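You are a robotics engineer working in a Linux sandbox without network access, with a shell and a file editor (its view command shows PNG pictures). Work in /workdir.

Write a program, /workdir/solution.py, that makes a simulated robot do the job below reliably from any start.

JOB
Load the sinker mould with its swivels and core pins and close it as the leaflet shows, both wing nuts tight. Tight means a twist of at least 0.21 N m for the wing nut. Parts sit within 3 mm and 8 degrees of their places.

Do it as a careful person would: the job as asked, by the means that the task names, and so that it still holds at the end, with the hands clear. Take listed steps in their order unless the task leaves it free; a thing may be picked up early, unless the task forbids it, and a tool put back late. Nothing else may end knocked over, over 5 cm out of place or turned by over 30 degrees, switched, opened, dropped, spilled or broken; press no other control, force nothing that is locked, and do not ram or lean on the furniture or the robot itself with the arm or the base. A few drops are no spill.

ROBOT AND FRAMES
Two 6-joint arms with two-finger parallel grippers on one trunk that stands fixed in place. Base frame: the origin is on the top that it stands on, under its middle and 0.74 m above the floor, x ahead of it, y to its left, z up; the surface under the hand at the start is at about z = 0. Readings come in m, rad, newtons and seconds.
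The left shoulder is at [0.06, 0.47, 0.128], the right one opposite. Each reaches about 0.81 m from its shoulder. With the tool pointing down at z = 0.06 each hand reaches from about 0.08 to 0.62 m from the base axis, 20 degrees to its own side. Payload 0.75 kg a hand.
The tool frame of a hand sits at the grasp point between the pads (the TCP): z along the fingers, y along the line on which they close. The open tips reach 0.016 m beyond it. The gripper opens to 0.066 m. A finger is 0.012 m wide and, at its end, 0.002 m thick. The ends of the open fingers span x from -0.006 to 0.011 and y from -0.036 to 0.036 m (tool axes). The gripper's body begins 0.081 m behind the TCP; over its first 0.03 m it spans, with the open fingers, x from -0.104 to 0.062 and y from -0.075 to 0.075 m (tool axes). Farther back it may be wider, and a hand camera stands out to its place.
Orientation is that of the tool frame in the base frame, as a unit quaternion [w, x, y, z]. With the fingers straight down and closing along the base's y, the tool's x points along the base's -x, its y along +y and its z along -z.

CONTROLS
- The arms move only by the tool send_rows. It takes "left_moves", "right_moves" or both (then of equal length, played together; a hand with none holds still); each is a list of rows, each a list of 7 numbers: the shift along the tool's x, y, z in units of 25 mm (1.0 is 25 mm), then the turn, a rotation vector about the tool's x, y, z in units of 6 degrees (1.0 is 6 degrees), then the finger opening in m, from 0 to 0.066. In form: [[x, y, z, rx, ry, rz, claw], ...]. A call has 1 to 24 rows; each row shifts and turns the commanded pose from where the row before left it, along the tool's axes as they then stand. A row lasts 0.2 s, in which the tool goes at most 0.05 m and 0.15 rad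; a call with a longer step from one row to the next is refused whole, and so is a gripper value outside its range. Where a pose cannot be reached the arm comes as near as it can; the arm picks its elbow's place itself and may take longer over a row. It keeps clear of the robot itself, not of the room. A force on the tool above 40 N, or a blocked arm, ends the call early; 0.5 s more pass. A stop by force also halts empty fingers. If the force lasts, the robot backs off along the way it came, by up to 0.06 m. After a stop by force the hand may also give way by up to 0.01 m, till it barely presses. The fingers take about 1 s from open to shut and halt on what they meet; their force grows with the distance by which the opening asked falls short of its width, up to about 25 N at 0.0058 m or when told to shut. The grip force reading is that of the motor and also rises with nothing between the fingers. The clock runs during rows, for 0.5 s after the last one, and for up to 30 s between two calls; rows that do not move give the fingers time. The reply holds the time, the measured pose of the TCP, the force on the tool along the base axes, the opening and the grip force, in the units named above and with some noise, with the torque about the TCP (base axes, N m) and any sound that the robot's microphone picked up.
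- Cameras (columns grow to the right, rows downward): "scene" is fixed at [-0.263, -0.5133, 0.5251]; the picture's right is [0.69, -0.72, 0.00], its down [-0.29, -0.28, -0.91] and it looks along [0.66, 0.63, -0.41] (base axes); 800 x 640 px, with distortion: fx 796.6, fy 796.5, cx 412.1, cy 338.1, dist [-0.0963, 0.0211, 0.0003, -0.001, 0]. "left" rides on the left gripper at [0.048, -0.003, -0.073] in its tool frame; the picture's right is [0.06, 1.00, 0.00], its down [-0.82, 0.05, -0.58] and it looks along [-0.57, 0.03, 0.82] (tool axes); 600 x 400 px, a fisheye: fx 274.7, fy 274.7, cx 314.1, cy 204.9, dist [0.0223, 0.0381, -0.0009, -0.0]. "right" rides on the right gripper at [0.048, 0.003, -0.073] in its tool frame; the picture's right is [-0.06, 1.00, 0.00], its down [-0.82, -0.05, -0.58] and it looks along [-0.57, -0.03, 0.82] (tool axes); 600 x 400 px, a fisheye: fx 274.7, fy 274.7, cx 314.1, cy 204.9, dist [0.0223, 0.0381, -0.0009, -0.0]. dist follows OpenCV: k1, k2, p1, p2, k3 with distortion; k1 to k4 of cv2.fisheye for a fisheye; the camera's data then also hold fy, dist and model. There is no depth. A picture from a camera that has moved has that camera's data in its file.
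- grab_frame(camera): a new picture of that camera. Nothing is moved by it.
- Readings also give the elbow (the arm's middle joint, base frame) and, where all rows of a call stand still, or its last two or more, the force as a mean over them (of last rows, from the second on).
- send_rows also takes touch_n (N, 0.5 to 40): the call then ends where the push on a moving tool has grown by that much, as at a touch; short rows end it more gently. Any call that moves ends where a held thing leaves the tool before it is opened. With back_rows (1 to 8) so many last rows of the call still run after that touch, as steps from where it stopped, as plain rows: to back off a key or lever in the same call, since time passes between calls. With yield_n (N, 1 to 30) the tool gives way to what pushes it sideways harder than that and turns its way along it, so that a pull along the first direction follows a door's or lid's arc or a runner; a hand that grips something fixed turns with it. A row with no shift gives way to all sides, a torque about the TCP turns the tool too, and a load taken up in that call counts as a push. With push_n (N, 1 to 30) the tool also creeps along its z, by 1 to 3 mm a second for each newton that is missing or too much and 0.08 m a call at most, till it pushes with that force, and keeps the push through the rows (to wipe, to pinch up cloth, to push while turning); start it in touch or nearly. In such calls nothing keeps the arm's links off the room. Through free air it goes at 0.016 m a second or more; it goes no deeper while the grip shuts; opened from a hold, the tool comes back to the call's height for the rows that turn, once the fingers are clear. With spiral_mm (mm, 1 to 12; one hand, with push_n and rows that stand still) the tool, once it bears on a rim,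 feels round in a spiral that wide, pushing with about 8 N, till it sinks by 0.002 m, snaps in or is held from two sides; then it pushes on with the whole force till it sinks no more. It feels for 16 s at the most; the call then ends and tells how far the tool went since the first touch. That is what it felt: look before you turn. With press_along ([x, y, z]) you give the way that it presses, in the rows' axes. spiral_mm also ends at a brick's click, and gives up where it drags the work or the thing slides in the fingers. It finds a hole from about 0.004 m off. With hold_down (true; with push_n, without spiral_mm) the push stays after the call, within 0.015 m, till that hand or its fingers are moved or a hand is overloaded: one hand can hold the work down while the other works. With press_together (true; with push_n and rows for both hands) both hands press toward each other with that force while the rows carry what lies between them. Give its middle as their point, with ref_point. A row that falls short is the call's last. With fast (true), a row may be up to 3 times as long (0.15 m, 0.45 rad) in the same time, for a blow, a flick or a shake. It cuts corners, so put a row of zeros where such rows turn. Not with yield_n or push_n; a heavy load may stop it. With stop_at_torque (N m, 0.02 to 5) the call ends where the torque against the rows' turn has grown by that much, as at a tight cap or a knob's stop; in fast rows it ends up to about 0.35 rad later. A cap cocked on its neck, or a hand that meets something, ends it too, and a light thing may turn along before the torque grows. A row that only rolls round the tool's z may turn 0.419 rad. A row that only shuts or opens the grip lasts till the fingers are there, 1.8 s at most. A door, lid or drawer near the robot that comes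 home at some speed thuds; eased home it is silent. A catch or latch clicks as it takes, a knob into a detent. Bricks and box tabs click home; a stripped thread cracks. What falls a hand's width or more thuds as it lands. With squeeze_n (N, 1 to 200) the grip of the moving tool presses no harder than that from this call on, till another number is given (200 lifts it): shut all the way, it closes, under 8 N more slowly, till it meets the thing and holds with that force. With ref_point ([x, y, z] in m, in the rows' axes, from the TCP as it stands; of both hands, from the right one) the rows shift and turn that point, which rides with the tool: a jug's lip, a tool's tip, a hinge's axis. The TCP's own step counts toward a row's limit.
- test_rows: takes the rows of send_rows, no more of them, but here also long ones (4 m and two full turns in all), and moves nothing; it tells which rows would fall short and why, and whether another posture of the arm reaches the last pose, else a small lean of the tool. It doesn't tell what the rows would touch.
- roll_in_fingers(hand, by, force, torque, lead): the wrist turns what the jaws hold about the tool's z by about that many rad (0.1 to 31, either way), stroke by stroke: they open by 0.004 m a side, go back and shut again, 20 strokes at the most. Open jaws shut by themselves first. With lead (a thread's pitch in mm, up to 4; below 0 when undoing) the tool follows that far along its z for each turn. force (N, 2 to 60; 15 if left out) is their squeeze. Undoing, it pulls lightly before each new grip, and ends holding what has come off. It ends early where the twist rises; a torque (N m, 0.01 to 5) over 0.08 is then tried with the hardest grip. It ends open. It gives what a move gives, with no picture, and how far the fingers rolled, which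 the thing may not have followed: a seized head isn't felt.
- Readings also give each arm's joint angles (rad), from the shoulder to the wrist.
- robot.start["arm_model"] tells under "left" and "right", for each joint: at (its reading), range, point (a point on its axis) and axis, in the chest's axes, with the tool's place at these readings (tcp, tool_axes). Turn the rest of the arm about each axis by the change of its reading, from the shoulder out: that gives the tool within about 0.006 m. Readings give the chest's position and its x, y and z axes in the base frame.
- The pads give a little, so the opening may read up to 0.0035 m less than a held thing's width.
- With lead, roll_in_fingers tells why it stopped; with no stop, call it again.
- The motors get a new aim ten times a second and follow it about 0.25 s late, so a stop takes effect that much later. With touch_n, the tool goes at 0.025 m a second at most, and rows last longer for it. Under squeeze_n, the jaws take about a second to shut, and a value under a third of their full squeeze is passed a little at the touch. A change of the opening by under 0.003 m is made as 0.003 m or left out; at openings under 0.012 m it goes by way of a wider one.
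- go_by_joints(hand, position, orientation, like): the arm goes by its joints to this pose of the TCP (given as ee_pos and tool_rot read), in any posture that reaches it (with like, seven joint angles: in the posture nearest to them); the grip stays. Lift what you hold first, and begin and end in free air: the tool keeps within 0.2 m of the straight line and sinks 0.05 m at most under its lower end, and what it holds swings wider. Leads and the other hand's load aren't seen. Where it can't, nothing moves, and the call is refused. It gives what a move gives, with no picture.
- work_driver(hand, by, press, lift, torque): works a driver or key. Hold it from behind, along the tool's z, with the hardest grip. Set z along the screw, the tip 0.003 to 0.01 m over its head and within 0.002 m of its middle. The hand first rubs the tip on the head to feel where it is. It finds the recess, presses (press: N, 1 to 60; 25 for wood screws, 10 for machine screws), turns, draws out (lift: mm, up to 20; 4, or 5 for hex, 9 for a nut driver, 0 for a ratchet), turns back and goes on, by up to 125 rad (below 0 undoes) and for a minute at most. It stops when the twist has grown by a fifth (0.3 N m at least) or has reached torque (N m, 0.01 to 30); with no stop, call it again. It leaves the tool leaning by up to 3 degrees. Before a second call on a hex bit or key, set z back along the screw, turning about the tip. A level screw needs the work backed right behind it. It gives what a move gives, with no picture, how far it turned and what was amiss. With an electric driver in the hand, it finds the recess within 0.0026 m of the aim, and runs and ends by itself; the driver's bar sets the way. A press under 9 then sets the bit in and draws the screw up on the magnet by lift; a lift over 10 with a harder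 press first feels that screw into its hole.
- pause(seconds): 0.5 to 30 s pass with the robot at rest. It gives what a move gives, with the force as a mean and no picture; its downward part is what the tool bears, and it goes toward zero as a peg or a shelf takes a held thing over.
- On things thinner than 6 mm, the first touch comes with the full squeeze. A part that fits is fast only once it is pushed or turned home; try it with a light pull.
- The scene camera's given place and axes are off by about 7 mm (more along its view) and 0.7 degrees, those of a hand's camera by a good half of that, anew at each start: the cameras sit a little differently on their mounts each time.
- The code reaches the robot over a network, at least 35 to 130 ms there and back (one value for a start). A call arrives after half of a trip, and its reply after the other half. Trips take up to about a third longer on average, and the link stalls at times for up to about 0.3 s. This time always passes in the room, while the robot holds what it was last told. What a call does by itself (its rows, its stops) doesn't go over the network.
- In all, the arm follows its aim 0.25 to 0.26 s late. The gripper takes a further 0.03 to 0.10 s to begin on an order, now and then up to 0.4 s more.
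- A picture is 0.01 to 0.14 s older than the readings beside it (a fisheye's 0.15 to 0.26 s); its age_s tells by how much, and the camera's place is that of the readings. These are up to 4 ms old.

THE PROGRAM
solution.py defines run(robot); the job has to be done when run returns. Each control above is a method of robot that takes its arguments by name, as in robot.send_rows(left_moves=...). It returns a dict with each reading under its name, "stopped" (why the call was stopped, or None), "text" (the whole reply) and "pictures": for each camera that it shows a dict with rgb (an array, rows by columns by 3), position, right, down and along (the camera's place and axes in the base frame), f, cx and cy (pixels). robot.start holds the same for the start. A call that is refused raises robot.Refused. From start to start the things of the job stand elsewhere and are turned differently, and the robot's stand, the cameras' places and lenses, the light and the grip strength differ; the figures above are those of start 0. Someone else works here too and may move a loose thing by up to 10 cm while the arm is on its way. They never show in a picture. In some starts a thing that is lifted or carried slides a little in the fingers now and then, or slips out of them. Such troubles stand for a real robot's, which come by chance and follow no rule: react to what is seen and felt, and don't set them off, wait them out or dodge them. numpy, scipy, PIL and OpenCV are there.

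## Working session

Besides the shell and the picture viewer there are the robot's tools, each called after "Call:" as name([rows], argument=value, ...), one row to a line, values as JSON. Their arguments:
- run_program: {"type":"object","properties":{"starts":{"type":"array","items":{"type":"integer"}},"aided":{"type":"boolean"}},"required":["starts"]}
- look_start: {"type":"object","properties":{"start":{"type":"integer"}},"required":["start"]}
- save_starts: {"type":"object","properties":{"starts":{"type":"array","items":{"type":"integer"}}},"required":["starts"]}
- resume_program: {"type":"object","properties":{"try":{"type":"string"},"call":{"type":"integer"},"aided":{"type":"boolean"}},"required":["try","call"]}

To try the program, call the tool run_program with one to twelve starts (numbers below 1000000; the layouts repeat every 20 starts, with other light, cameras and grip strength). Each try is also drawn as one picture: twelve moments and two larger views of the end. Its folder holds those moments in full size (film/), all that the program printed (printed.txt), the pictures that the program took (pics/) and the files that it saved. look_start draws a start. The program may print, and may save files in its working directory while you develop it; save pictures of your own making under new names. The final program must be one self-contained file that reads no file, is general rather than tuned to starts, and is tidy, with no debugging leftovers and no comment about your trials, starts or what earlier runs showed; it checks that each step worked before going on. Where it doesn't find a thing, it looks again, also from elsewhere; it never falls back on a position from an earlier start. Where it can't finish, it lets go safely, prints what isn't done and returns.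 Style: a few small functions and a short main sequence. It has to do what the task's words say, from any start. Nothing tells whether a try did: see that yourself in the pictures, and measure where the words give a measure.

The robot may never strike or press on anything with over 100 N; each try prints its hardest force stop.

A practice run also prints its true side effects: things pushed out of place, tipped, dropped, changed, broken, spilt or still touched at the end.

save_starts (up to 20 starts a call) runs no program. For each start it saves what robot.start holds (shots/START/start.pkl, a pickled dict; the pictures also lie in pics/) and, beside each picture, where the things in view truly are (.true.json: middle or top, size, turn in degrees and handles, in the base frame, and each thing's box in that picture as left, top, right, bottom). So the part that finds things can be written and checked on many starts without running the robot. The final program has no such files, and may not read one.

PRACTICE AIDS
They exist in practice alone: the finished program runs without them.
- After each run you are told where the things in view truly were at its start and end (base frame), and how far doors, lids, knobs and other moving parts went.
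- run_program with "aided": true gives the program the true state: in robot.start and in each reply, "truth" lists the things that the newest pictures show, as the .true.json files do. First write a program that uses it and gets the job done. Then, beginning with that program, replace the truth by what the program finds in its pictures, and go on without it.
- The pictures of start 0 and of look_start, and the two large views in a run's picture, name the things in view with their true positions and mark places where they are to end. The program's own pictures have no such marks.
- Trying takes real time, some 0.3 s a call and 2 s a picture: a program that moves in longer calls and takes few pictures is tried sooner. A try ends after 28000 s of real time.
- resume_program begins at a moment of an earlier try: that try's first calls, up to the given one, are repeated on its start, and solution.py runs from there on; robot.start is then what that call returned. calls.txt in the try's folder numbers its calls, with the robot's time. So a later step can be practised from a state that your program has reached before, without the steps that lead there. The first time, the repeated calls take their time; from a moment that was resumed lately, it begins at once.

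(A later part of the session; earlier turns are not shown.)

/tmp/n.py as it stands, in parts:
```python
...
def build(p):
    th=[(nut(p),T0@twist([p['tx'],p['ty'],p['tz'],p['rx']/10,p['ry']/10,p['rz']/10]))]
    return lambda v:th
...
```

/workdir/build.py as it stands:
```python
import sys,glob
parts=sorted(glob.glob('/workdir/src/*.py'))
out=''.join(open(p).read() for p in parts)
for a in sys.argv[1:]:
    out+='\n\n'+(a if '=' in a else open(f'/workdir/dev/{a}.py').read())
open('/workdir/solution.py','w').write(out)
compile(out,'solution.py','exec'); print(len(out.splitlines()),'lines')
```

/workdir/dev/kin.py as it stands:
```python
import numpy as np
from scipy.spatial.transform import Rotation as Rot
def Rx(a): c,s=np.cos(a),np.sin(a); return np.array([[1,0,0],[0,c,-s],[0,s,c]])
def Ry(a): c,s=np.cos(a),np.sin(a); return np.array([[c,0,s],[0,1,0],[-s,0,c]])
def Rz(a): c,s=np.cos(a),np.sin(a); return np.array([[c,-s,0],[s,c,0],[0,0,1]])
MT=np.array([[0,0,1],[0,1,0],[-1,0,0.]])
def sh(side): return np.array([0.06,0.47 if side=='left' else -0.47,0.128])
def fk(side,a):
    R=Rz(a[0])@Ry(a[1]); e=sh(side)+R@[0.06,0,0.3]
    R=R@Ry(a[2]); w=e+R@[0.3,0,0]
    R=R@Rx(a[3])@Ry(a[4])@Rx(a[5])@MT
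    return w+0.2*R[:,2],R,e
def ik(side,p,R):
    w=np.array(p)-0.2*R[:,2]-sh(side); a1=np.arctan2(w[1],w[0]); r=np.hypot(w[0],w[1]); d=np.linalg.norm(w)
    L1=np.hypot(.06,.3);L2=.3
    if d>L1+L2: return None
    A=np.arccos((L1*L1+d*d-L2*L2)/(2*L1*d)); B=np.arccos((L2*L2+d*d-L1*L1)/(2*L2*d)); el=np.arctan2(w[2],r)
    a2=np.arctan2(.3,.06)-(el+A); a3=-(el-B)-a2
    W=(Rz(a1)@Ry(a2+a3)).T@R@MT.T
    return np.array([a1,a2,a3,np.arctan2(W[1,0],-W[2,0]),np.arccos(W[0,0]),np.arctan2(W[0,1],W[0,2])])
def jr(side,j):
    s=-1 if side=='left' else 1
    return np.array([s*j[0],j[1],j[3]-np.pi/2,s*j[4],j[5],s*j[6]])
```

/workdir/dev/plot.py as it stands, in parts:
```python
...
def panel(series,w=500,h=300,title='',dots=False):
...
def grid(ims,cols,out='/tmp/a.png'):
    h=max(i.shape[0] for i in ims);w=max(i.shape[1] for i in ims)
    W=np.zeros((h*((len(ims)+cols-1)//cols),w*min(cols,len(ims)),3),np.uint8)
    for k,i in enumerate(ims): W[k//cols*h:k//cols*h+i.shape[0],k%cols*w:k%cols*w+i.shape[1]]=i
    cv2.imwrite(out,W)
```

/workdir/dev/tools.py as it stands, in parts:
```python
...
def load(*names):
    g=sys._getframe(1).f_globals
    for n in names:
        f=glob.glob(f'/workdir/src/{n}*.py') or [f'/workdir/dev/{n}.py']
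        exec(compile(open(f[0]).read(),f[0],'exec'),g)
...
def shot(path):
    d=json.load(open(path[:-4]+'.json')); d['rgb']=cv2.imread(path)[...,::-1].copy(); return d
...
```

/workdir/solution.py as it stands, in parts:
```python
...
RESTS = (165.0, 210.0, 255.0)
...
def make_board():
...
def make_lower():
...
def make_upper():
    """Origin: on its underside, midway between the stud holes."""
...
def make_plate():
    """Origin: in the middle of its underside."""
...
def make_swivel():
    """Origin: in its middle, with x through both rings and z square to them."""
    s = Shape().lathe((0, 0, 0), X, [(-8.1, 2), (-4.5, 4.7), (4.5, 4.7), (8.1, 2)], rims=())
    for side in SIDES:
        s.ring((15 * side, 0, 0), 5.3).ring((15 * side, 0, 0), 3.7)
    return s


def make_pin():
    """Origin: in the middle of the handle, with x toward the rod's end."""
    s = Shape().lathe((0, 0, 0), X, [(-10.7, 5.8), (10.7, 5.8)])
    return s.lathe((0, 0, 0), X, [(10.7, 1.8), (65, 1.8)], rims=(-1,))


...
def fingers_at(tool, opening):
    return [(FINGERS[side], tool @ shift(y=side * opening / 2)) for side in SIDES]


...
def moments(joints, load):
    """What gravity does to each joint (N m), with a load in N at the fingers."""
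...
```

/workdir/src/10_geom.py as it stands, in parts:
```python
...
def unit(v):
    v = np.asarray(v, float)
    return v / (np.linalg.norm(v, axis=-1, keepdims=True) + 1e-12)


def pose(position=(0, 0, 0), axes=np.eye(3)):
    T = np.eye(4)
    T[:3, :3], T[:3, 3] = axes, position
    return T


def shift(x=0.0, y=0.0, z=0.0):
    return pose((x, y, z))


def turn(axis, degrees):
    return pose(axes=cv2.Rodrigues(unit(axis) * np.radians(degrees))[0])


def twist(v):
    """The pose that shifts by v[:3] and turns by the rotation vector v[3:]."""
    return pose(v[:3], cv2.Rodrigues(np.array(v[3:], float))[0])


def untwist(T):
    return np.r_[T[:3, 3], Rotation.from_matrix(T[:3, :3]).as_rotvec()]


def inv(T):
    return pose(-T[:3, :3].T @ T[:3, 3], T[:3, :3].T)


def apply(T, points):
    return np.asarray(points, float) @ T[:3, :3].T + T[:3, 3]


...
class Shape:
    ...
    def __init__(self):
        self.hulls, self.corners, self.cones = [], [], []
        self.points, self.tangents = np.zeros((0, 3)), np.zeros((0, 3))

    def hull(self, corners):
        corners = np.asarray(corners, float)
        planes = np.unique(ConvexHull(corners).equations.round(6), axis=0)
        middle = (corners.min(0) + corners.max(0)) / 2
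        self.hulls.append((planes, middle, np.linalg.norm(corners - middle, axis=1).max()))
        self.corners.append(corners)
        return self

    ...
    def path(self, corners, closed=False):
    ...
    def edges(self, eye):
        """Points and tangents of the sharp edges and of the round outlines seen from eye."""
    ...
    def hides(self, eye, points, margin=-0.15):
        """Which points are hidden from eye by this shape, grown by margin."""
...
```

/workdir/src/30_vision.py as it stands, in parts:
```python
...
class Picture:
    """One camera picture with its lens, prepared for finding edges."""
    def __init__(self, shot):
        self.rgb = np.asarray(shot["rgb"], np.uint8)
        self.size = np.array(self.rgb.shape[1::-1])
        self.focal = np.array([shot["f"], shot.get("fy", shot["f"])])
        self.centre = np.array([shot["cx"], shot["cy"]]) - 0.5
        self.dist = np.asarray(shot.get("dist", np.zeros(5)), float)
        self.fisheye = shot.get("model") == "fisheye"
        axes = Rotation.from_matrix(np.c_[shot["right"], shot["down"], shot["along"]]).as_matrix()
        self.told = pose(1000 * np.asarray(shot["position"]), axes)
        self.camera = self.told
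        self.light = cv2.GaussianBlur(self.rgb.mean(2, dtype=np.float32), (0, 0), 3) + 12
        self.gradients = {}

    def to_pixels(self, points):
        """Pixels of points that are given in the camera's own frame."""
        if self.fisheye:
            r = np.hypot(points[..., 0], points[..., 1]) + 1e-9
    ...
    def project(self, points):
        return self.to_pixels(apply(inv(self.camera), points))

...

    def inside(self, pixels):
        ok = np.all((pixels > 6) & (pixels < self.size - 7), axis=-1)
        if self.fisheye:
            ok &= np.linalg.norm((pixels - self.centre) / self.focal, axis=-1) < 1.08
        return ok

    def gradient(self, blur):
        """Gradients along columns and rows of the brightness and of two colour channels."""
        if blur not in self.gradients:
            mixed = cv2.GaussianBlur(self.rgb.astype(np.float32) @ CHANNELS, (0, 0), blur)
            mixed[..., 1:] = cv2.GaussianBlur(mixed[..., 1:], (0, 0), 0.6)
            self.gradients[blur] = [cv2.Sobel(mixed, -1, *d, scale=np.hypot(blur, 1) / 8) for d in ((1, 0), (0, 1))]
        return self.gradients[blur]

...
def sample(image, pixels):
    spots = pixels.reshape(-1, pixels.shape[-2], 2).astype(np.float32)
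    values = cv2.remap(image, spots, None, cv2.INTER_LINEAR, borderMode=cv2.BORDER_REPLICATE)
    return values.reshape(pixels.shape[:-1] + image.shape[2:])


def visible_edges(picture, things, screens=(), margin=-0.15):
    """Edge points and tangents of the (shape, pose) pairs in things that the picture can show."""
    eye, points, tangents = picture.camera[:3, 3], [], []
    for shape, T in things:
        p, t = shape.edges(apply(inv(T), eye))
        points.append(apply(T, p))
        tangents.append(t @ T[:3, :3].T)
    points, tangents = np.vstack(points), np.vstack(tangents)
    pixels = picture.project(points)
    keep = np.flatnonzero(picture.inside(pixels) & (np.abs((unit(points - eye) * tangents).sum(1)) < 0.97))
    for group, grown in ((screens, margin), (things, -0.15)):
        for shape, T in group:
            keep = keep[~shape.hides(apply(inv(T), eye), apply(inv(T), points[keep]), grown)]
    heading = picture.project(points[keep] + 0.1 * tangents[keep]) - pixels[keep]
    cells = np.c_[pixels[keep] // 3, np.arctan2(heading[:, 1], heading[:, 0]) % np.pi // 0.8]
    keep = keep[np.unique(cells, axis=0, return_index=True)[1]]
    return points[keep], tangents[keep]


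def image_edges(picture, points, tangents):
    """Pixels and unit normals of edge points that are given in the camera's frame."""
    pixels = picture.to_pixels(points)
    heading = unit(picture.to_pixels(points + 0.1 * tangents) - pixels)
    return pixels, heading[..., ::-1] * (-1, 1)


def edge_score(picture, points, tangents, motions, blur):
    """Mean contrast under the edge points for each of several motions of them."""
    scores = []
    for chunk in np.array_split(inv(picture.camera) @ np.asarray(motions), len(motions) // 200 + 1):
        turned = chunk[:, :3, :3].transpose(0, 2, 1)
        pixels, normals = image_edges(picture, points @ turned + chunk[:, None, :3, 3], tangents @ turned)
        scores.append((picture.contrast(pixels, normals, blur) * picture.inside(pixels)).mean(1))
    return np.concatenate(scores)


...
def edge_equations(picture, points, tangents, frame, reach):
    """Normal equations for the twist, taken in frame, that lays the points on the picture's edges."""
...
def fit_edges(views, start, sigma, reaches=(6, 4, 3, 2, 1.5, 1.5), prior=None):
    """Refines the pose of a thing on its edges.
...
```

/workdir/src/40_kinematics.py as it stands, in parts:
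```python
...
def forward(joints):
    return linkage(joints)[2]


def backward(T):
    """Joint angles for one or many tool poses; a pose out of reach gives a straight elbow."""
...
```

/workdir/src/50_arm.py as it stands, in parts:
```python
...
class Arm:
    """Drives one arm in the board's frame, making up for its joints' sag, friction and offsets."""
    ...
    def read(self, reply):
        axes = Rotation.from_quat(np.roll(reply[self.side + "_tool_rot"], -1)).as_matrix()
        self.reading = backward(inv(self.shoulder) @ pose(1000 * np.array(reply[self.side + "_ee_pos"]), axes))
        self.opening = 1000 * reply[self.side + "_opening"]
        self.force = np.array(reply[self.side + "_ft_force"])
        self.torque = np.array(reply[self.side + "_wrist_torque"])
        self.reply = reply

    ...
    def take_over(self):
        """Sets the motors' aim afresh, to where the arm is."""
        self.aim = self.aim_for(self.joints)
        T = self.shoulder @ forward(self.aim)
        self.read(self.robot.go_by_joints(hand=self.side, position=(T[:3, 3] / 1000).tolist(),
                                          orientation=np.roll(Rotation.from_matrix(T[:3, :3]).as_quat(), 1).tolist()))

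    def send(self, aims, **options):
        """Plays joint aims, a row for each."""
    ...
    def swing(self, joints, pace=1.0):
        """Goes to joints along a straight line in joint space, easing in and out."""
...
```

View /tmp/a.png

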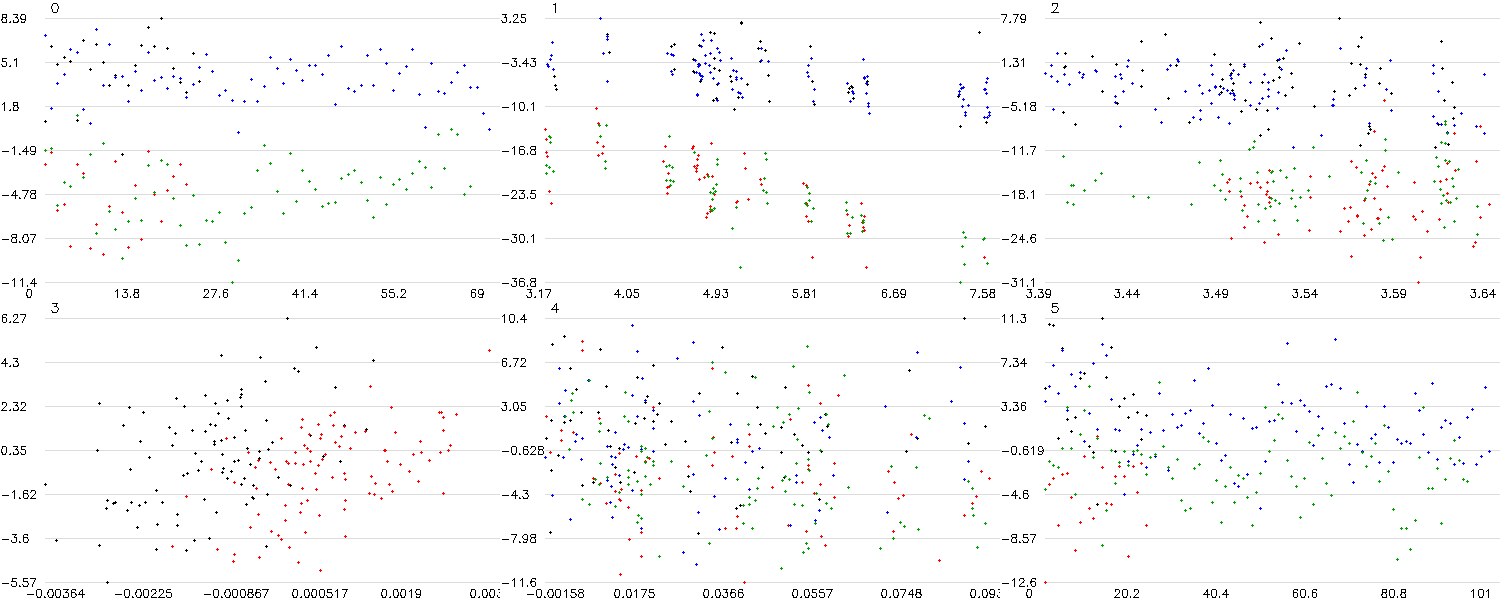

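```bash
cd /workdir && cat > dev/x1.py <<'E'
import pickle
DOWN=turn(Y,180)
def run(robot):
    log=[]
    a=Arm(robot,'left'); a.take_over()
    a.swing(backward(turn(Z,-50)@shift(500,0,20)@DOWN))
    def rec(tag): log.append((tag,a.reading,a.aim,a.reply['left_joint angles'],a.reply['clock'],a.force,a.torque))
    for i in range(20): a.read(robot.pause(seconds=0.5)); rec('pause')
    for i in range(20): a.send([a.aim]); rec('zero')
    for i in range(20): a.send([a.aim+1e-5*(-1)**i]); rec('tiny')
    for i in range(20): a.send([a.aim+1e-3*(-1)**i*np.eye(6)[1]]); rec('mid')
    for i in range(60): a.send([a.aim+1e-3*np.array([1,1,1,1,-1,1])*(1 if i<30 else -1)]); rec('ramp')
    for i in range(20): a.send([a.aim+2e-2*(-1)**i*np.eye(6)[5]]); rec('roll')
    for i in range(20): a.send([a.aim+3e-2*(-1)**i*np.array([1,1,1,1,-1,1])]*3); rec('big')
    pickle.dump(log,open('log.pkl','wb'))
E
python3 build.py x1
```

```text
618 lines
```

Call:
run_program(starts=[1])

```text
start 1: the program ran to its end; ended at 158 s after 182 calls; force stops 0; side effects: none; picture: runs/009_start1/film.png
truly, at the start (base frame, m): locating dowel middle [0.445, 0.34, 0.035], turned -90.0 degrees; locating dowel middle [0.445, 0.3, 0.035], turned -90.0 degrees; barrel swivel middle [0.275, 0.265, 0.03], turned -90.0 degrees; barrel swivel middle [0.275, 0.22, 0.03], turned -90.0 degrees; barrel swivel middle [0.275, 0.175, 0.03], turned -90.0 degrees; core pin middle [0.289, -0.155, 0.031], turned -90.0 degrees; core pin middle [0.289, -0.2, 0.031], turned -90.0 degrees; core pin middle [0.289, -0.245, 0.031], turned -90.0 degrees; upper mould half middle [0.37, 0.265, 0.047], turned -90.0 degrees; sprue plate middle [0.455, -0.245, 0.03], turned -90.0 degrees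; spacer collar middle [0.391, -0.178, 0.023], turned -46.0 degrees; spacer collar middle [0.486, -0.098, 0.023], turned 16.0 degrees; wing nut middle [0.409, -0.347, 0.023], turned 171.0 degrees; wing nut middle [0.326, -0.355, 0.023], turned -125.0 degrees; lower mould half middle [0.393, 0.01, 0.049], turned -90.0 degrees; mould project board middle [0.36, 0.01, 0.017], turned -90.0 degrees
truly, at the end (base frame, m): locating dowel middle [0.445, 0.34, 0.035], turned -90.0 degrees; locating dowel middle [0.445, 0.3, 0.035], turned -90.0 degrees; barrel swivel middle [0.275, 0.265, 0.03], turned -90.0 degrees; barrel swivel middle [0.275, 0.22, 0.03], turned -90.0 degrees; barrel swivel middle [0.275, 0.175, 0.03], turned -90.0 degrees; core pin middle [0.289, -0.155, 0.031], turned -90.0 degrees; core pin middle [0.289, -0.2, 0.031], turned -90.0 degrees; core pin middle [0.289, -0.245, 0.031], turned -90.0 degrees; upper mould half middle [0.37, 0.265, 0.047], turned -90.0 degrees; sprue plate middle [0.455, -0.245, 0.03], turned -90.0 degrees; spacer collar middle [0.391, -0.178, 0.023], turned -46.0 degrees; spacer collar middle [0.486, -0.098, 0.023], turned 16.0 degrees; wing nut middle [0.409, -0.347, 0.023], turned 171.0 degrees; wing nut middle [0.326, -0.355, 0.023], turned -125.0 degrees; lower mould half middle [0.393, 0.01, 0.049], turned -90.0 degrees; mould project board middle [0.36, 0.01, 0.017], turned -90.0 degrees
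```

```bash
cd /workdir && cat > /tmp/t.py <<'E'
import sys; sys.path.insert(0,'/workdir/dev')
from tools import *
load('10','40')
import kin
log=pickle.load(open(f'runs/009_start1/log.pkl','rb'))
Q=np.array([l[1] for l in log]);A=np.array([l[2] for l in log]);J=np.array([kin.jr('left',l[3]) for l in log])
ims=[panel([(Q[:,j]-Q[0,j])*1e3,(A[:,j]-Q[0,j])*1e3,(J[:,j]-Q[0,j])*1e3],w=750,title=str(j)) for j in range(6)]
P=forward(Q)[:80,:3,3]; ims.append(panel(list((P-P[0]).T),w=750))
F=np.array([l[5] for l in log]); ims.append(panel(list(F.T),w=750))
grid(ims,2)
E
python3 /tmp/t.py
```

```text
(no output)
```

View /tmp/a.png

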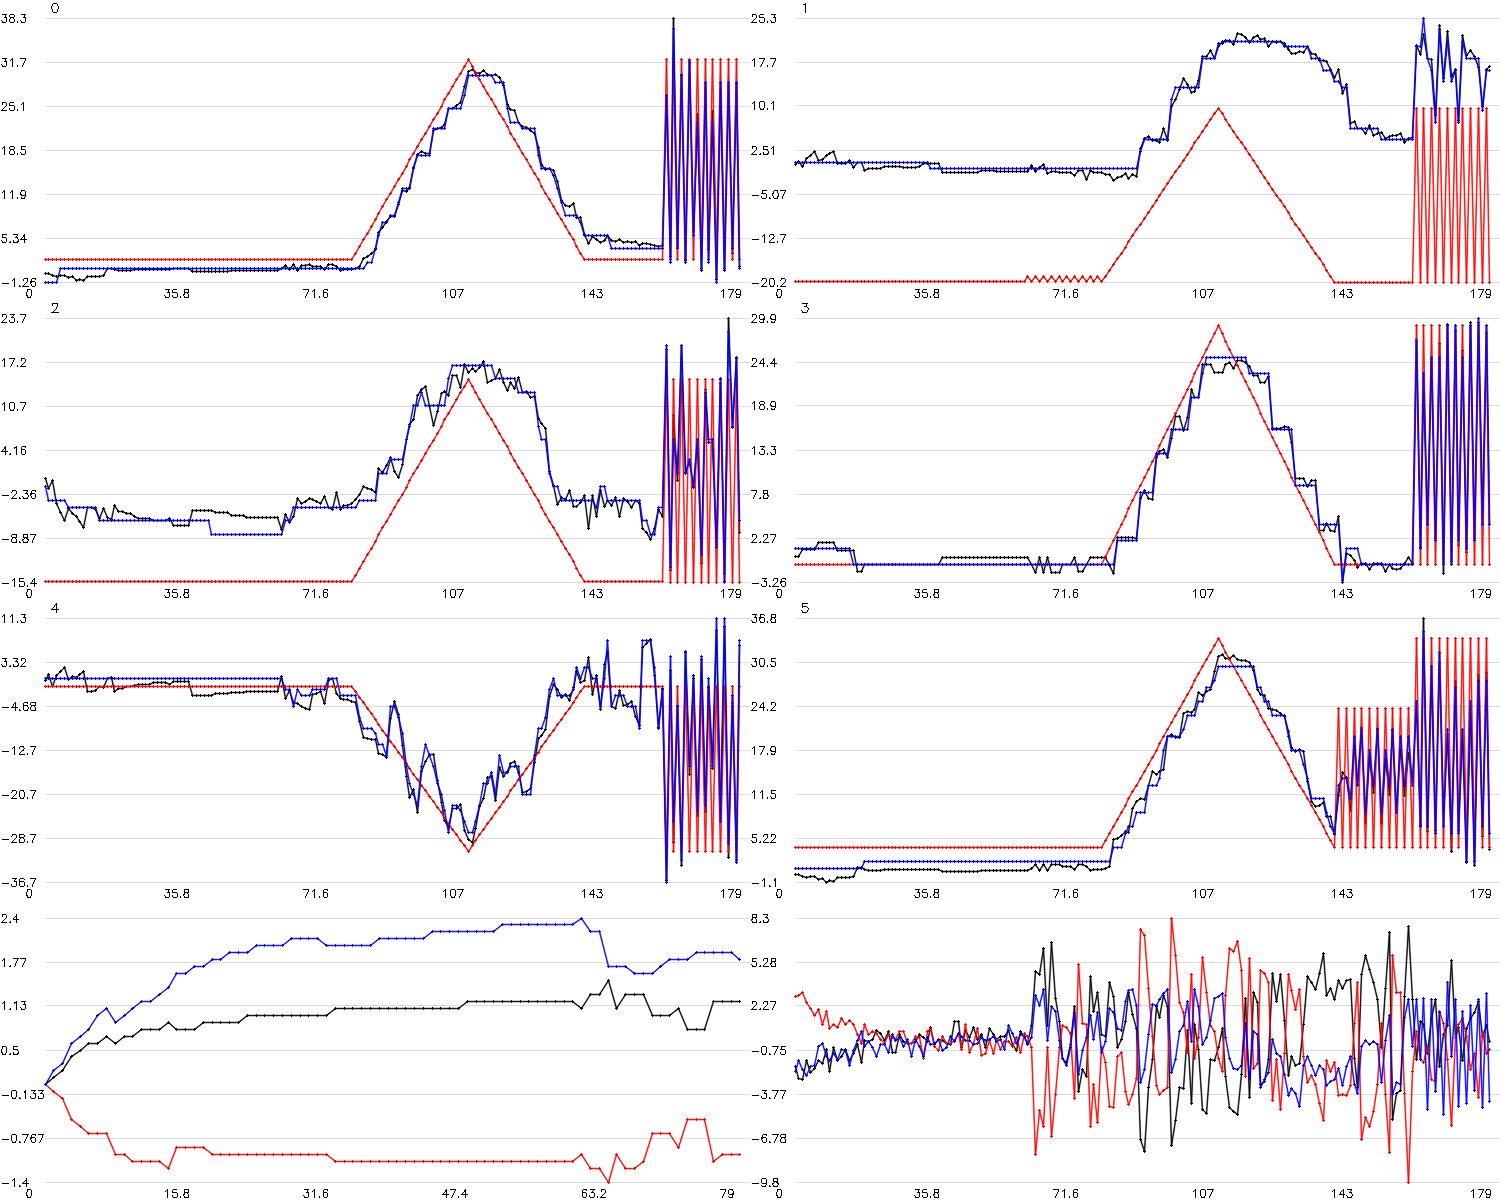

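```bash
cd /workdir && cat > dev/x1.py <<'E'
import pickle
DOWN=turn(Y,180)
def run(robot):
    log=[]
    a=Arm(robot,'left'); a.take_over()
    a.swing(backward(turn(Z,-50)@shift(500,0,20)@DOWN))
    def rec(tag): log.append((tag,a.reading,a.aim,a.reply['left_joint angles'],a.reply['clock'],a.force,a.torque))
    a.read(robot.pause(seconds=20))
    for s in (.01,.02,.05,.1,.2,.4):
        for i in range(12):
            a.send([a.aim+s/200*np.eye(6)[4]*k*(1 if i<6 else -1) for k in range(1,7)]); rec(s)
    for n in range(6):
        a.send([a.aim+0.005*np.eye(6)[5]*k for k in (1,2,3,2,1,0)]); rec('kick')
        for i in range(9): a.send([a.aim]); rec('zero')
    for i in range(30): a.send([a.aim+0.005*np.eye(6)[5]*(-1)**i]); rec('one')
    pickle.dump(log,open('log.pkl','wb'))
E
python3 build.py x1
```

```text
619 lines
```

Call:
run_program(starts=[1])

```text
start 1: the program ran to its end; ended at 229 s after 165 calls; force stops 0; side effects: none; picture: runs/010_start1/film.png
truly, at the start (base frame, m): locating dowel middle [0.445, 0.34, 0.035], turned -90.0 degrees; locating dowel middle [0.445, 0.3, 0.035], turned -90.0 degrees; barrel swivel middle [0.275, 0.265, 0.03], turned -90.0 degrees; barrel swivel middle [0.275, 0.22, 0.03], turned -90.0 degrees; barrel swivel middle [0.275, 0.175, 0.03], turned -90.0 degrees; core pin middle [0.289, -0.155, 0.031], turned -90.0 degrees; core pin middle [0.289, -0.2, 0.031], turned -90.0 degrees; core pin middle [0.289, -0.245, 0.031], turned -90.0 degrees; upper mould half middle [0.37, 0.265, 0.047], turned -90.0 degrees; sprue plate middle [0.455, -0.245, 0.03], turned -90.0 degrees; spacer collar middle [0.391, -0.178, 0.023], turned -46.0 degrees; spacer collar middle [0.486, -0.098, 0.023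], turned 16.0 degrees; wing nut middle [0.409, -0.347, 0.023], turned 171.0 degrees; wing nut middle [0.326, -0.355, 0.023], turned -125.0 degrees; lower mould half middle [0.393, 0.01, 0.049], turned -90.0 degrees; mould project board middle [0.36, 0.01, 0.017], turned -90.0 degrees
truly, at the end (base frame, m): locating dowel middle [0.445, 0.34, 0.035], turned -90.0 degrees; locating dowel middle [0.445, 0.3, 0.035], turned -90.0 degrees; barrel swivel middle [0.275, 0.265, 0.03], turned -90.0 degrees; barrel swivel middle [0.275, 0.22, 0.03], turned -90.0 degrees; barrel swivel middle [0.275, 0.175, 0.03], turned -90.0 degrees; core pin middle [0.289, -0.155, 0.031], turned -90.0 degrees; core pin middle [0.289, -0.2, 0.031], turned -90.0 degrees; core pin middle [0.289, -0.245, 0.031], turned -90.0 degrees; upper mould half middle [0.37, 0.265, 0.047], turned -90.0 degrees; sprue plate middle [0.455, -0.245, 0.03], turned -90.0 degrees; spacer collar middle [0.391, -0.178, 0.023], turned -46.0 degrees; spacer collar middle [0.486, -0.098, 0.023], turned 16.0 degrees; wing nut middle [0.409, -0.347, 0.023], turned 171.0 degrees; wing nut middle [0.326, -0.355, 0.023], turned -125.0 degrees; lower mould half middle [0.393, 0.01, 0.049], turned -90.0 degrees; mould project board middle [0.36, 0.01, 0.017], turned -90.0 degrees
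```

```bash
cd /workdir && cat > /tmp/t.py <<'E'
import sys; sys.path.insert(0,'/workdir/dev')
from tools import *
load('10','40')
import kin
log=pickle.load(open(f'runs/010_start1/log.pkl','rb'))
Q=np.array([l[1] for l in log]);A=np.array([l[2] for l in log]);J=np.array([kin.jr('left',l[3]) for l in log])
ims=[panel([(Q[:,j]-A[:,j])*1e3,(J[:,j]-A[:,j])*1e3],w=750,h=250,title=str(j)) for j in (0,1,2,4)]
P=forward(Q)[:,:3,3]-forward(A)[:,:3,3]; ims.append(panel(list((P-P[0]).T),w=750,h=250))
F=np.array([l[5] for l in log]); ims.append(panel(list(F.T),w=750,h=250))
grid(ims,2)
E
python3 /tmp/t.py
```

```text
(no output)
```

View /tmp/a.png

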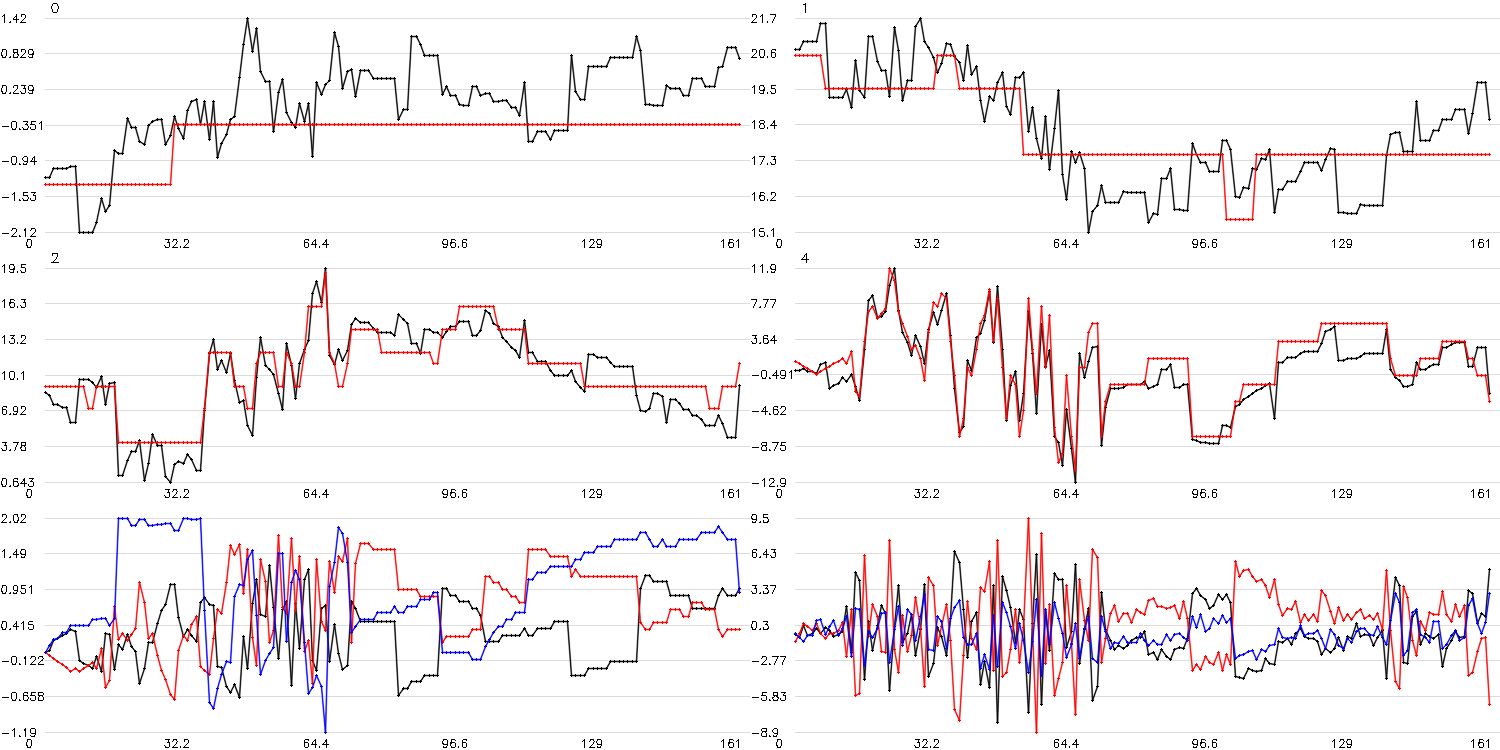

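```bash
cd /workdir
python3 - <<'E'
p='/workdir/src/30_vision.py'; s=open(p).read()
s=s.replace('''        axes = Rotation.from_matrix(np.c_[shot["right"], shot["down"], shot["along"]]).as_matrix()
        self.told = pose(1000 * np.asarray(shot["position"]), axes)
        self.camera = self.told
''','''        axes = Rotation.from_matrix(np.c_[shot["right"], shot["down"], shot["along"]]).as_matrix()
        self.told = pose(1000 * np.asarray(shot["position"]), axes)
        self.camera = self.told
        self.screens = []
        column, row = np.meshgrid(*map(np.arange, self.size))
        off_axis = np.hypot((column - self.centre[0]) / self.focal[0], (row - self.centre[1]) / self.focal[1])
        self.frame = np.pad((off_axis < 1.08)[6:-6, 6:-6], 6).astype(np.uint8)
        self.clear = self.frame
''')
a=s.index("    def inside(self"); b=s.index("    def gradient(self")
s=s[:a]+'''    def cover(self, things, grown=3):
        """The pixels that the (shape, pose) pairs in things take up."""
        mask = np.zeros_like(self.frame)
        for shape, T in things:
            for skin in shape.skins:
                local = apply(inv(self.camera) @ T, skin)
                local = local[local[:, 2] > 0.15 * np.hypot(local[:, 0], local[:, 1])]
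                if len(local) > 2:
                    cv2.fillConvexPoly(mask, cv2.convexHull(self.to_pixels(local).round().astype(np.int32)), 1)
        return cv2.dilate(mask, np.ones((2 * grown + 1,) * 2, np.uint8))

    def screen(self, things):
        """Notes what rides with the camera and blocks its view."""
        self.screens = [(shape, inv(self.camera) @ T) for shape, T in things]
        self.clear = self.frame & ~self.cover(things)

'''+s[b:]
a=s.index("def visible_edges"); b=s.index("def image_edges")
s=s[:a]+'''def visible_edges(picture, things, others=(), mask=None):
    """Edge points and tangents of the (shape, pose) pairs in things that show within mask, past the others."""
    eye, points, tangents = picture.camera[:3, 3], [], []
    for shape, T in things:
        p, t = shape.edges(apply(inv(T), eye))
        points.append(apply(T, p))
        tangents.append(t @ T[:3, :3].T)
    points, tangents = np.vstack(points), np.vstack(tangents)
    pixels = picture.project(points)
    side_on = np.abs((unit(points - eye) * tangents).sum(1)) < 0.97
    keep = np.flatnonzero((sample(picture.clear if mask is None else mask, pixels) > 0) & side_on)
    for group, grown in ((others, 0.3), (things, -0.15)):
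        for shape, T in group:
            keep = keep[~shape.hides(apply(inv(T), eye), apply(inv(T), points[keep]), grown)]
    heading = picture.project(points[keep] + 0.1 * tangents[keep]) - pixels[keep]
    cells = np.c_[pixels[keep] // 3, np.arctan2(heading[:, 1], heading[:, 0]) % np.pi // 0.8]
    keep = keep[np.unique(cells, axis=0, return_index=True)[1]]
    return points[keep], tangents[keep]


'''+s[b:]
s=s.replace('''def edge_score(picture, points, tangents, motions, blur):''','''def edge_score(picture, points, tangents, motions, blur, mask):''')
s=s.replace("* picture.inside(pixels)).mean(1))","* sample(mask, pixels)).mean(1))")
s=s.replace('''    spots = pixels.reshape(-1, pixels.shape[-2], 2).astype(np.float32)
''','''    if pixels.size == 0:
        return np.zeros(pixels.shape[:-1] + image.shape[2:], image.dtype)
    spots = pixels.reshape(-1, pixels.shape[-2], 2).astype(np.float32)
''')
open(p,'w').write(s)
p='/workdir/src/10_geom.py'; s=open(p).read()
s=s.replace("self.hulls, self.corners, self.cones = [], [], []","self.hulls, self.skins, self.cones = [], [], []")
s=s.replace('''        planes = np.unique(ConvexHull(corners).equations.round(6), axis=0)
''','''        hull = ConvexHull(corners)
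        planes = np.unique(hull.equations.round(6), axis=0)
''')
s=s.replace('''        self.corners.append(corners)
''','''        pairs = np.unique(np.sort(hull.simplices[:, [[0, 1], [1, 2], [2, 0]]].reshape(-1, 2)), axis=0)
        self.skins.append(np.unique(np.vstack([np.linspace(a, b, 2 + int(np.linalg.norm(b - a) / 12))
                                               for a, b in corners[pairs]]), axis=0))
''')
open(p,'w').write(s)
E
cat > src/45_gauge.py <<'E'


# --------------------------------------------------------------- calibration

MOUNTS = {"left": twist((47.8, -2.9, -73.5, -0.4901, -0.4613, 1.4605)),
          "right": twist((47.7, 2.9, -73.9, -0.4695, -0.4980, 1.5752))}


def find_mount(side, pictures, openings):
    """Where the camera sits on the hand, from the edges of the fingers at several openings."""
    views = []
    for picture, opening in zip(pictures, openings):
        picture.camera, fingers = MOUNTS[side], fingers_at(np.eye(4), opening)
        views.append((picture, np.vstack([apply(T, s.points) for s, T in fingers]),
                      np.vstack([s.tangents for s, _ in fingers])))
    motions = np.array([shift(x, y, z) for x in np.arange(-12, 12.1, 1.5) for y in np.arange(-9, 9.1, 1.5)
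                        for z in range(-14, 15, 2)])
    scores = sum(edge_score(*view, motions, 2.5, view[0].frame) for view in views)
    T, share, _ = fit_edges(views, motions[scores.argmax()], (4, 3, 4, 0.25, 0.25, 0.25), prior=np.eye(4))
    return inv(T) @ MOUNTS[side], share


class Gauge:
    """A Kalman filter for where an arm stands in the board's frame and what its joint readings lack."""

    SPREAD = np.r_[12, 12, 5, 0.006, 0.006, 0.02, 0.005, 0.02, 0.02, 0.04, 0.04, 0.04]
    DRIFT = np.r_[0.5, 0.5, 0.5, np.full(3, 5e-4), np.full(6, 1.5e-3)]

    def __init__(self, stand, mount):
        self.stand, self.mount, self.offsets = stand, mount, np.zeros(6)
        self.covariance = np.diag(self.SPREAD ** 2)
        self.last = None

    def camera(self, reading, change=np.zeros(12)):
        return self.stand @ twist(change[:6]) @ forward(reading + self.offsets + change[6:]) @ self.mount

    def slopes(self, reading, change=np.zeros(12)):
        """The camera's twist, in its own frame, for a change in each entry of the state."""
        back = inv(self.camera(reading, change))
        return np.array([untwist(back @ self.camera(reading, change + d)) for d in 1e-5 * np.eye(12)]).T / 1e-5

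    def loosen(self, amount):
        self.covariance = self.covariance + amount * np.diag(self.DRIFT ** 2)

    def guesses(self, picture, reading, things):
        """Changes of the state that are worth refining: the best of a grid over its doubt."""
        picture.camera = self.camera(reading)
        points, tangents = visible_edges(picture, things)
        if len(points) < 20:
            return []
        chosen = np.random.default_rng(0).permutation(len(points))[:300]
        points, tangents = points[chosen], tangents[chosen]
        root, slopes = np.linalg.cholesky(self.covariance), self.slopes(reading)
        local = apply(inv(picture.camera), points)
        flows = [(picture.to_pixels(apply(twist(0.01 * v), local)) - picture.to_pixels(local)).ravel() / 0.01
                 for v in (slopes @ root).T]
        directions, spreads, _ = np.linalg.svd(np.array(flows) / np.sqrt(len(points)), full_matrices=False)
        counts = np.minimum(np.floor(2.6 * spreads[:4] / 5), (16, 12, 4, 2)).astype(int)
        grid = np.stack(np.meshgrid(*[np.arange(-n, n + 1) * 5.0 for n in counts]), -1).reshape(-1, 4)
        grid = grid[np.linalg.norm(grid / spreads[:4], axis=1) < 3.3]
        changes = (grid / spreads[:4]) @ (root @ directions[:, :4]).T
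        motions = picture.camera @ twists(-changes @ slopes.T) @ inv(picture.camera)
        scores, best = edge_score(picture, points, tangents, motions, 2.5, picture.clear), []
        while len(best) < 3 and scores.max() > 0:
            best.append(scores.argmax())
            scores[np.linalg.norm(grid - grid[best[-1]], axis=1) < 9] = 0
        return list(changes[best])

    def refine(self, picture, reading, things, change, rounds):
        stiffness = np.linalg.inv(self.covariance)
        for reaches in rounds:
            picture.camera = self.camera(reading, change)
            points, tangents = visible_edges(picture, things)
            slopes = self.slopes(reading, change)
            for reach in reaches:
                picture.camera = self.camera(reading, change)
                H, g, matched = edge_equations(picture, points, tangents, picture.camera, reach)
                H = stiffness + slopes.T @ H @ slopes
                change = change + np.linalg.solve(H, -slopes.T @ g - stiffness @ change)
        return matched / (len(points) + 20), change, H

    def match(self, picture, reading, things):
        """The share of edges that the best fit explains, its change of state and its information."""
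        fits = [self.refine(picture, reading, things, change, ((7, 5, 4), (3, 2, 1.5, 1.5)))
                for change in self.guesses(picture, reading, things)]
        return max(fits, key=lambda fit: fit[0], default=(0, np.zeros(12), None))

    def update(self, picture, reading, things, needed=0.45):
        """Places the picture's camera by the things that it shows, and learns from that."""
        self.loosen(0.05 + (0 if self.last is None else min(np.linalg.norm(reading - self.last), 1.5)))
        self.last = reading
        share, change, H = self.match(picture, reading, things)
        if share >= needed:
            self.stand, self.offsets = self.stand @ twist(change[:6]), self.offsets + change[6:]
            self.covariance = np.linalg.inv(H)
        picture.camera = self.camera(reading)
        return share
E
python3 - <<'E'
p='/workdir/src/10_geom.py'; s=open(p).read()
s=s.replace('''def untwist(T):''','''def twists(vs):
    T = np.tile(np.eye(4), (len(vs), 1, 1))
    T[:, :3, :3], T[:, :3, 3] = Rotation.from_rotvec(vs[:, 3:]).as_matrix(), vs[:, :3]
    return T


def untwist(T):''')
open(p,'w').write(s)
E
cat > /tmp/t.py <<'E'
import sys; sys.path.insert(0,'/workdir/dev')
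from tools import *
load('10','20','30','40','45')
W=[(make_board(),np.eye(4)),(make_lower(),np.eye(4)),(make_upper(),shift(2,255,26)),(make_plate(),shift(95,-255,26))]+[(make_pin(),shift(-98.2,-y,31.3)) for y in RESTS]+[(make_swivel(),shift(-85,y,30.3)) for y in RESTS]
def rd(r,side):
    sh=shift(60,470 if side=='left' else -470,128)
    return sh,backward(inv(sh)@pose(1000*np.array(r[side+'_ee_pos']),Rotation.from_quat(np.roll(r[side+'_tool_rot'],-1)).as_matrix()))
YB={0:110,18:110,5:60,17:-40,13:-90}
if __name__=='__main__':
  for st in range(0,20,1):
    s=pickle.load(open(f'shots/{st}/start.pkl','rb'))
    for side in ('left','right'):
        t=time.time(); pic=Picture(s['pictures'][side]); w=s[side+'_opening']*1000
        M,ms=find_mount(side,[pic],[w]); pic.camera=M; pic.screen(fingers_at(np.eye(4),w))
        sh,q=rd(s,side); out=[]
        for y in range(-120,151,45):
            g=Gauge(shift(-360,-y)@sh,M); share=g.update(pic,q,W); out.append((share,470*(1 if side=='left' else -1)-g.stand[1,3],y))
        out.sort(reverse=True)
        print(st,side,YB.get(st,10),'%.2f'%ms,' '.join('%.2f@%d'%o[:2] for o in out[:5]),'%.1fs'%(time.time()-t))
E
python3 /tmp/t.py
```

```text
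0 left 110 0.99 0.84@94 0.83@103 0.67@119 0.43@15 0.28@-30 3.5s
0 right 110 0.98 0.72@112 0.52@123 0.49@91 0.34@15 0.26@-30 3.8s
1 left 10 0.97 0.80@9 0.56@29 0.53@-15 0.38@-75 0.29@-120 5.4s
1 right 10 0.96 0.84@15 0.70@0 0.56@43 0.44@105 0.37@-75 4.3s
2 left 10 1.00 0.82@-5 0.71@4 0.40@60 0.35@-75 0.33@105 5.8s
2 right 10 0.99 0.70@-7 0.64@11 0.57@39 0.42@-75 0.40@105 4.3s
3 left 10 0.98 0.82@7 0.82@0 0.51@40 0.35@-75 0.30@105 5.8s
3 right 10 1.00 0.85@3 0.83@11 0.52@38 0.36@105 0.34@-75 4.8s
4 left 10 1.00 0.80@0 0.75@8 0.47@49 0.31@-75 0.29@105 6.1s
4 right 10 1.00 0.82@15 0.59@-7 0.59@39 0.44@105 0.38@-75 4.9s
5 left 60 1.00 0.64@74 0.64@48 0.63@58 0.36@-30 0.33@150 4.3s
5 right 60 0.96 0.81@48 0.78@56 0.52@79 0.38@150 0.34@-30 5.6s
6 left 10 0.98 0.83@11 0.62@-6 0.61@33 0.37@-75 0.33@105 5.5s
6 right 10 0.99 0.80@13 0.68@25 0.60@-1 0.36@105 0.31@-75 3.9s
7 left 10 0.98 0.84@0 0.84@7 0.49@45 0.38@105 0.38@-75 5.6s
7 right 10 0.99 0.85@0 0.84@8 0.55@31 0.42@-75 0.40@105 5.0s
8 left 10 0.99 0.81@8 0.64@-7 0.57@27 0.36@-75 0.30@105 4.6s
8 right 10 0.98 0.81@11 0.69@-2 0.61@31 0.41@105 0.41@-75 4.6s
9 left 10 1.00 0.79@0 0.78@9 0.45@60 0.31@105 0.28@-75 5.1s
9 right 10 0.98 0.82@11 0.61@-8 0.59@36 0.42@-75 0.38@105 4.4s
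10 left 10 0.99 0.82@20 0.79@12 0.52@-8 0.32@-75 0.26@105 5.5s
10 right 10 1.00 0.85@18 0.69@28 0.49@-4 0.39@105 0.37@-75 4.9s
11 left 10 0.99 0.81@13 0.66@26 0.54@-3 0.38@-75 0.31@105 4.8s
11 right 10 0.96 0.82@2 0.81@11 0.61@27 0.37@105 0.37@-75 4.4s
12 left 10 0.99 0.82@13 0.81@21 0.71@4 0.33@-75 0.30@105 5.5s
12 right 10 1.00 0.79@11 0.78@19 0.58@-5 0.35@105 0.33@-75 5.0s
13 left -90 0.97 0.80@-89 0.80@-95 0.49@-49 0.32@15 0.24@60 3.8s
13 right -90 0.99 0.79@-100 0.53@-79 0.42@-30 0.38@15 0.31@60 2.8s
14 left 10 0.98 0.78@9 0.55@29 0.52@-8 0.36@-75 0.29@105 6.1s
14 right 10 0.99 0.85@0 0.83@11 0.66@30 0.48@-42 0.43@105 4.1s
15 left 10 0.99 0.79@11 0.61@-3 0.57@32 0.31@105 0.30@-75 4.9s
15 right 10 0.98 0.79@16 0.64@1 0.60@35 0.40@-75 0.39@105 4.9s
16 left 10 0.98 0.80@14 0.66@29 0.62@-4 0.33@-75 0.31@105 5.1s
16 right 10 0.99 0.81@16 0.66@32 0.63@2 0.42@105 0.37@-75 3.1s
17 left -40 0.99 0.82@-49 0.82@-43 0.51@-11 0.42@-120 0.33@60 3.6s
17 right -40 0.98 0.79@-53 0.64@-34 0.51@-9 0.40@60 0.38@-120 3.2s
18 left 110 0.98 0.68@108 0.67@127 0.54@85 0.37@15 0.27@-30 2.7s
18 right 110 0.99 0.79@119 0.79@113 0.72@105 0.35@15 0.26@-30 3.9s
19 left 10 0.99 0.65@9 0.55@-11 0.51@37 0.34@-75 0.33@105 3.9s
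19 right 10 0.98 0.80@-2 0.62@13 0.52@39 0.38@-75 0.35@105 4.3s
```

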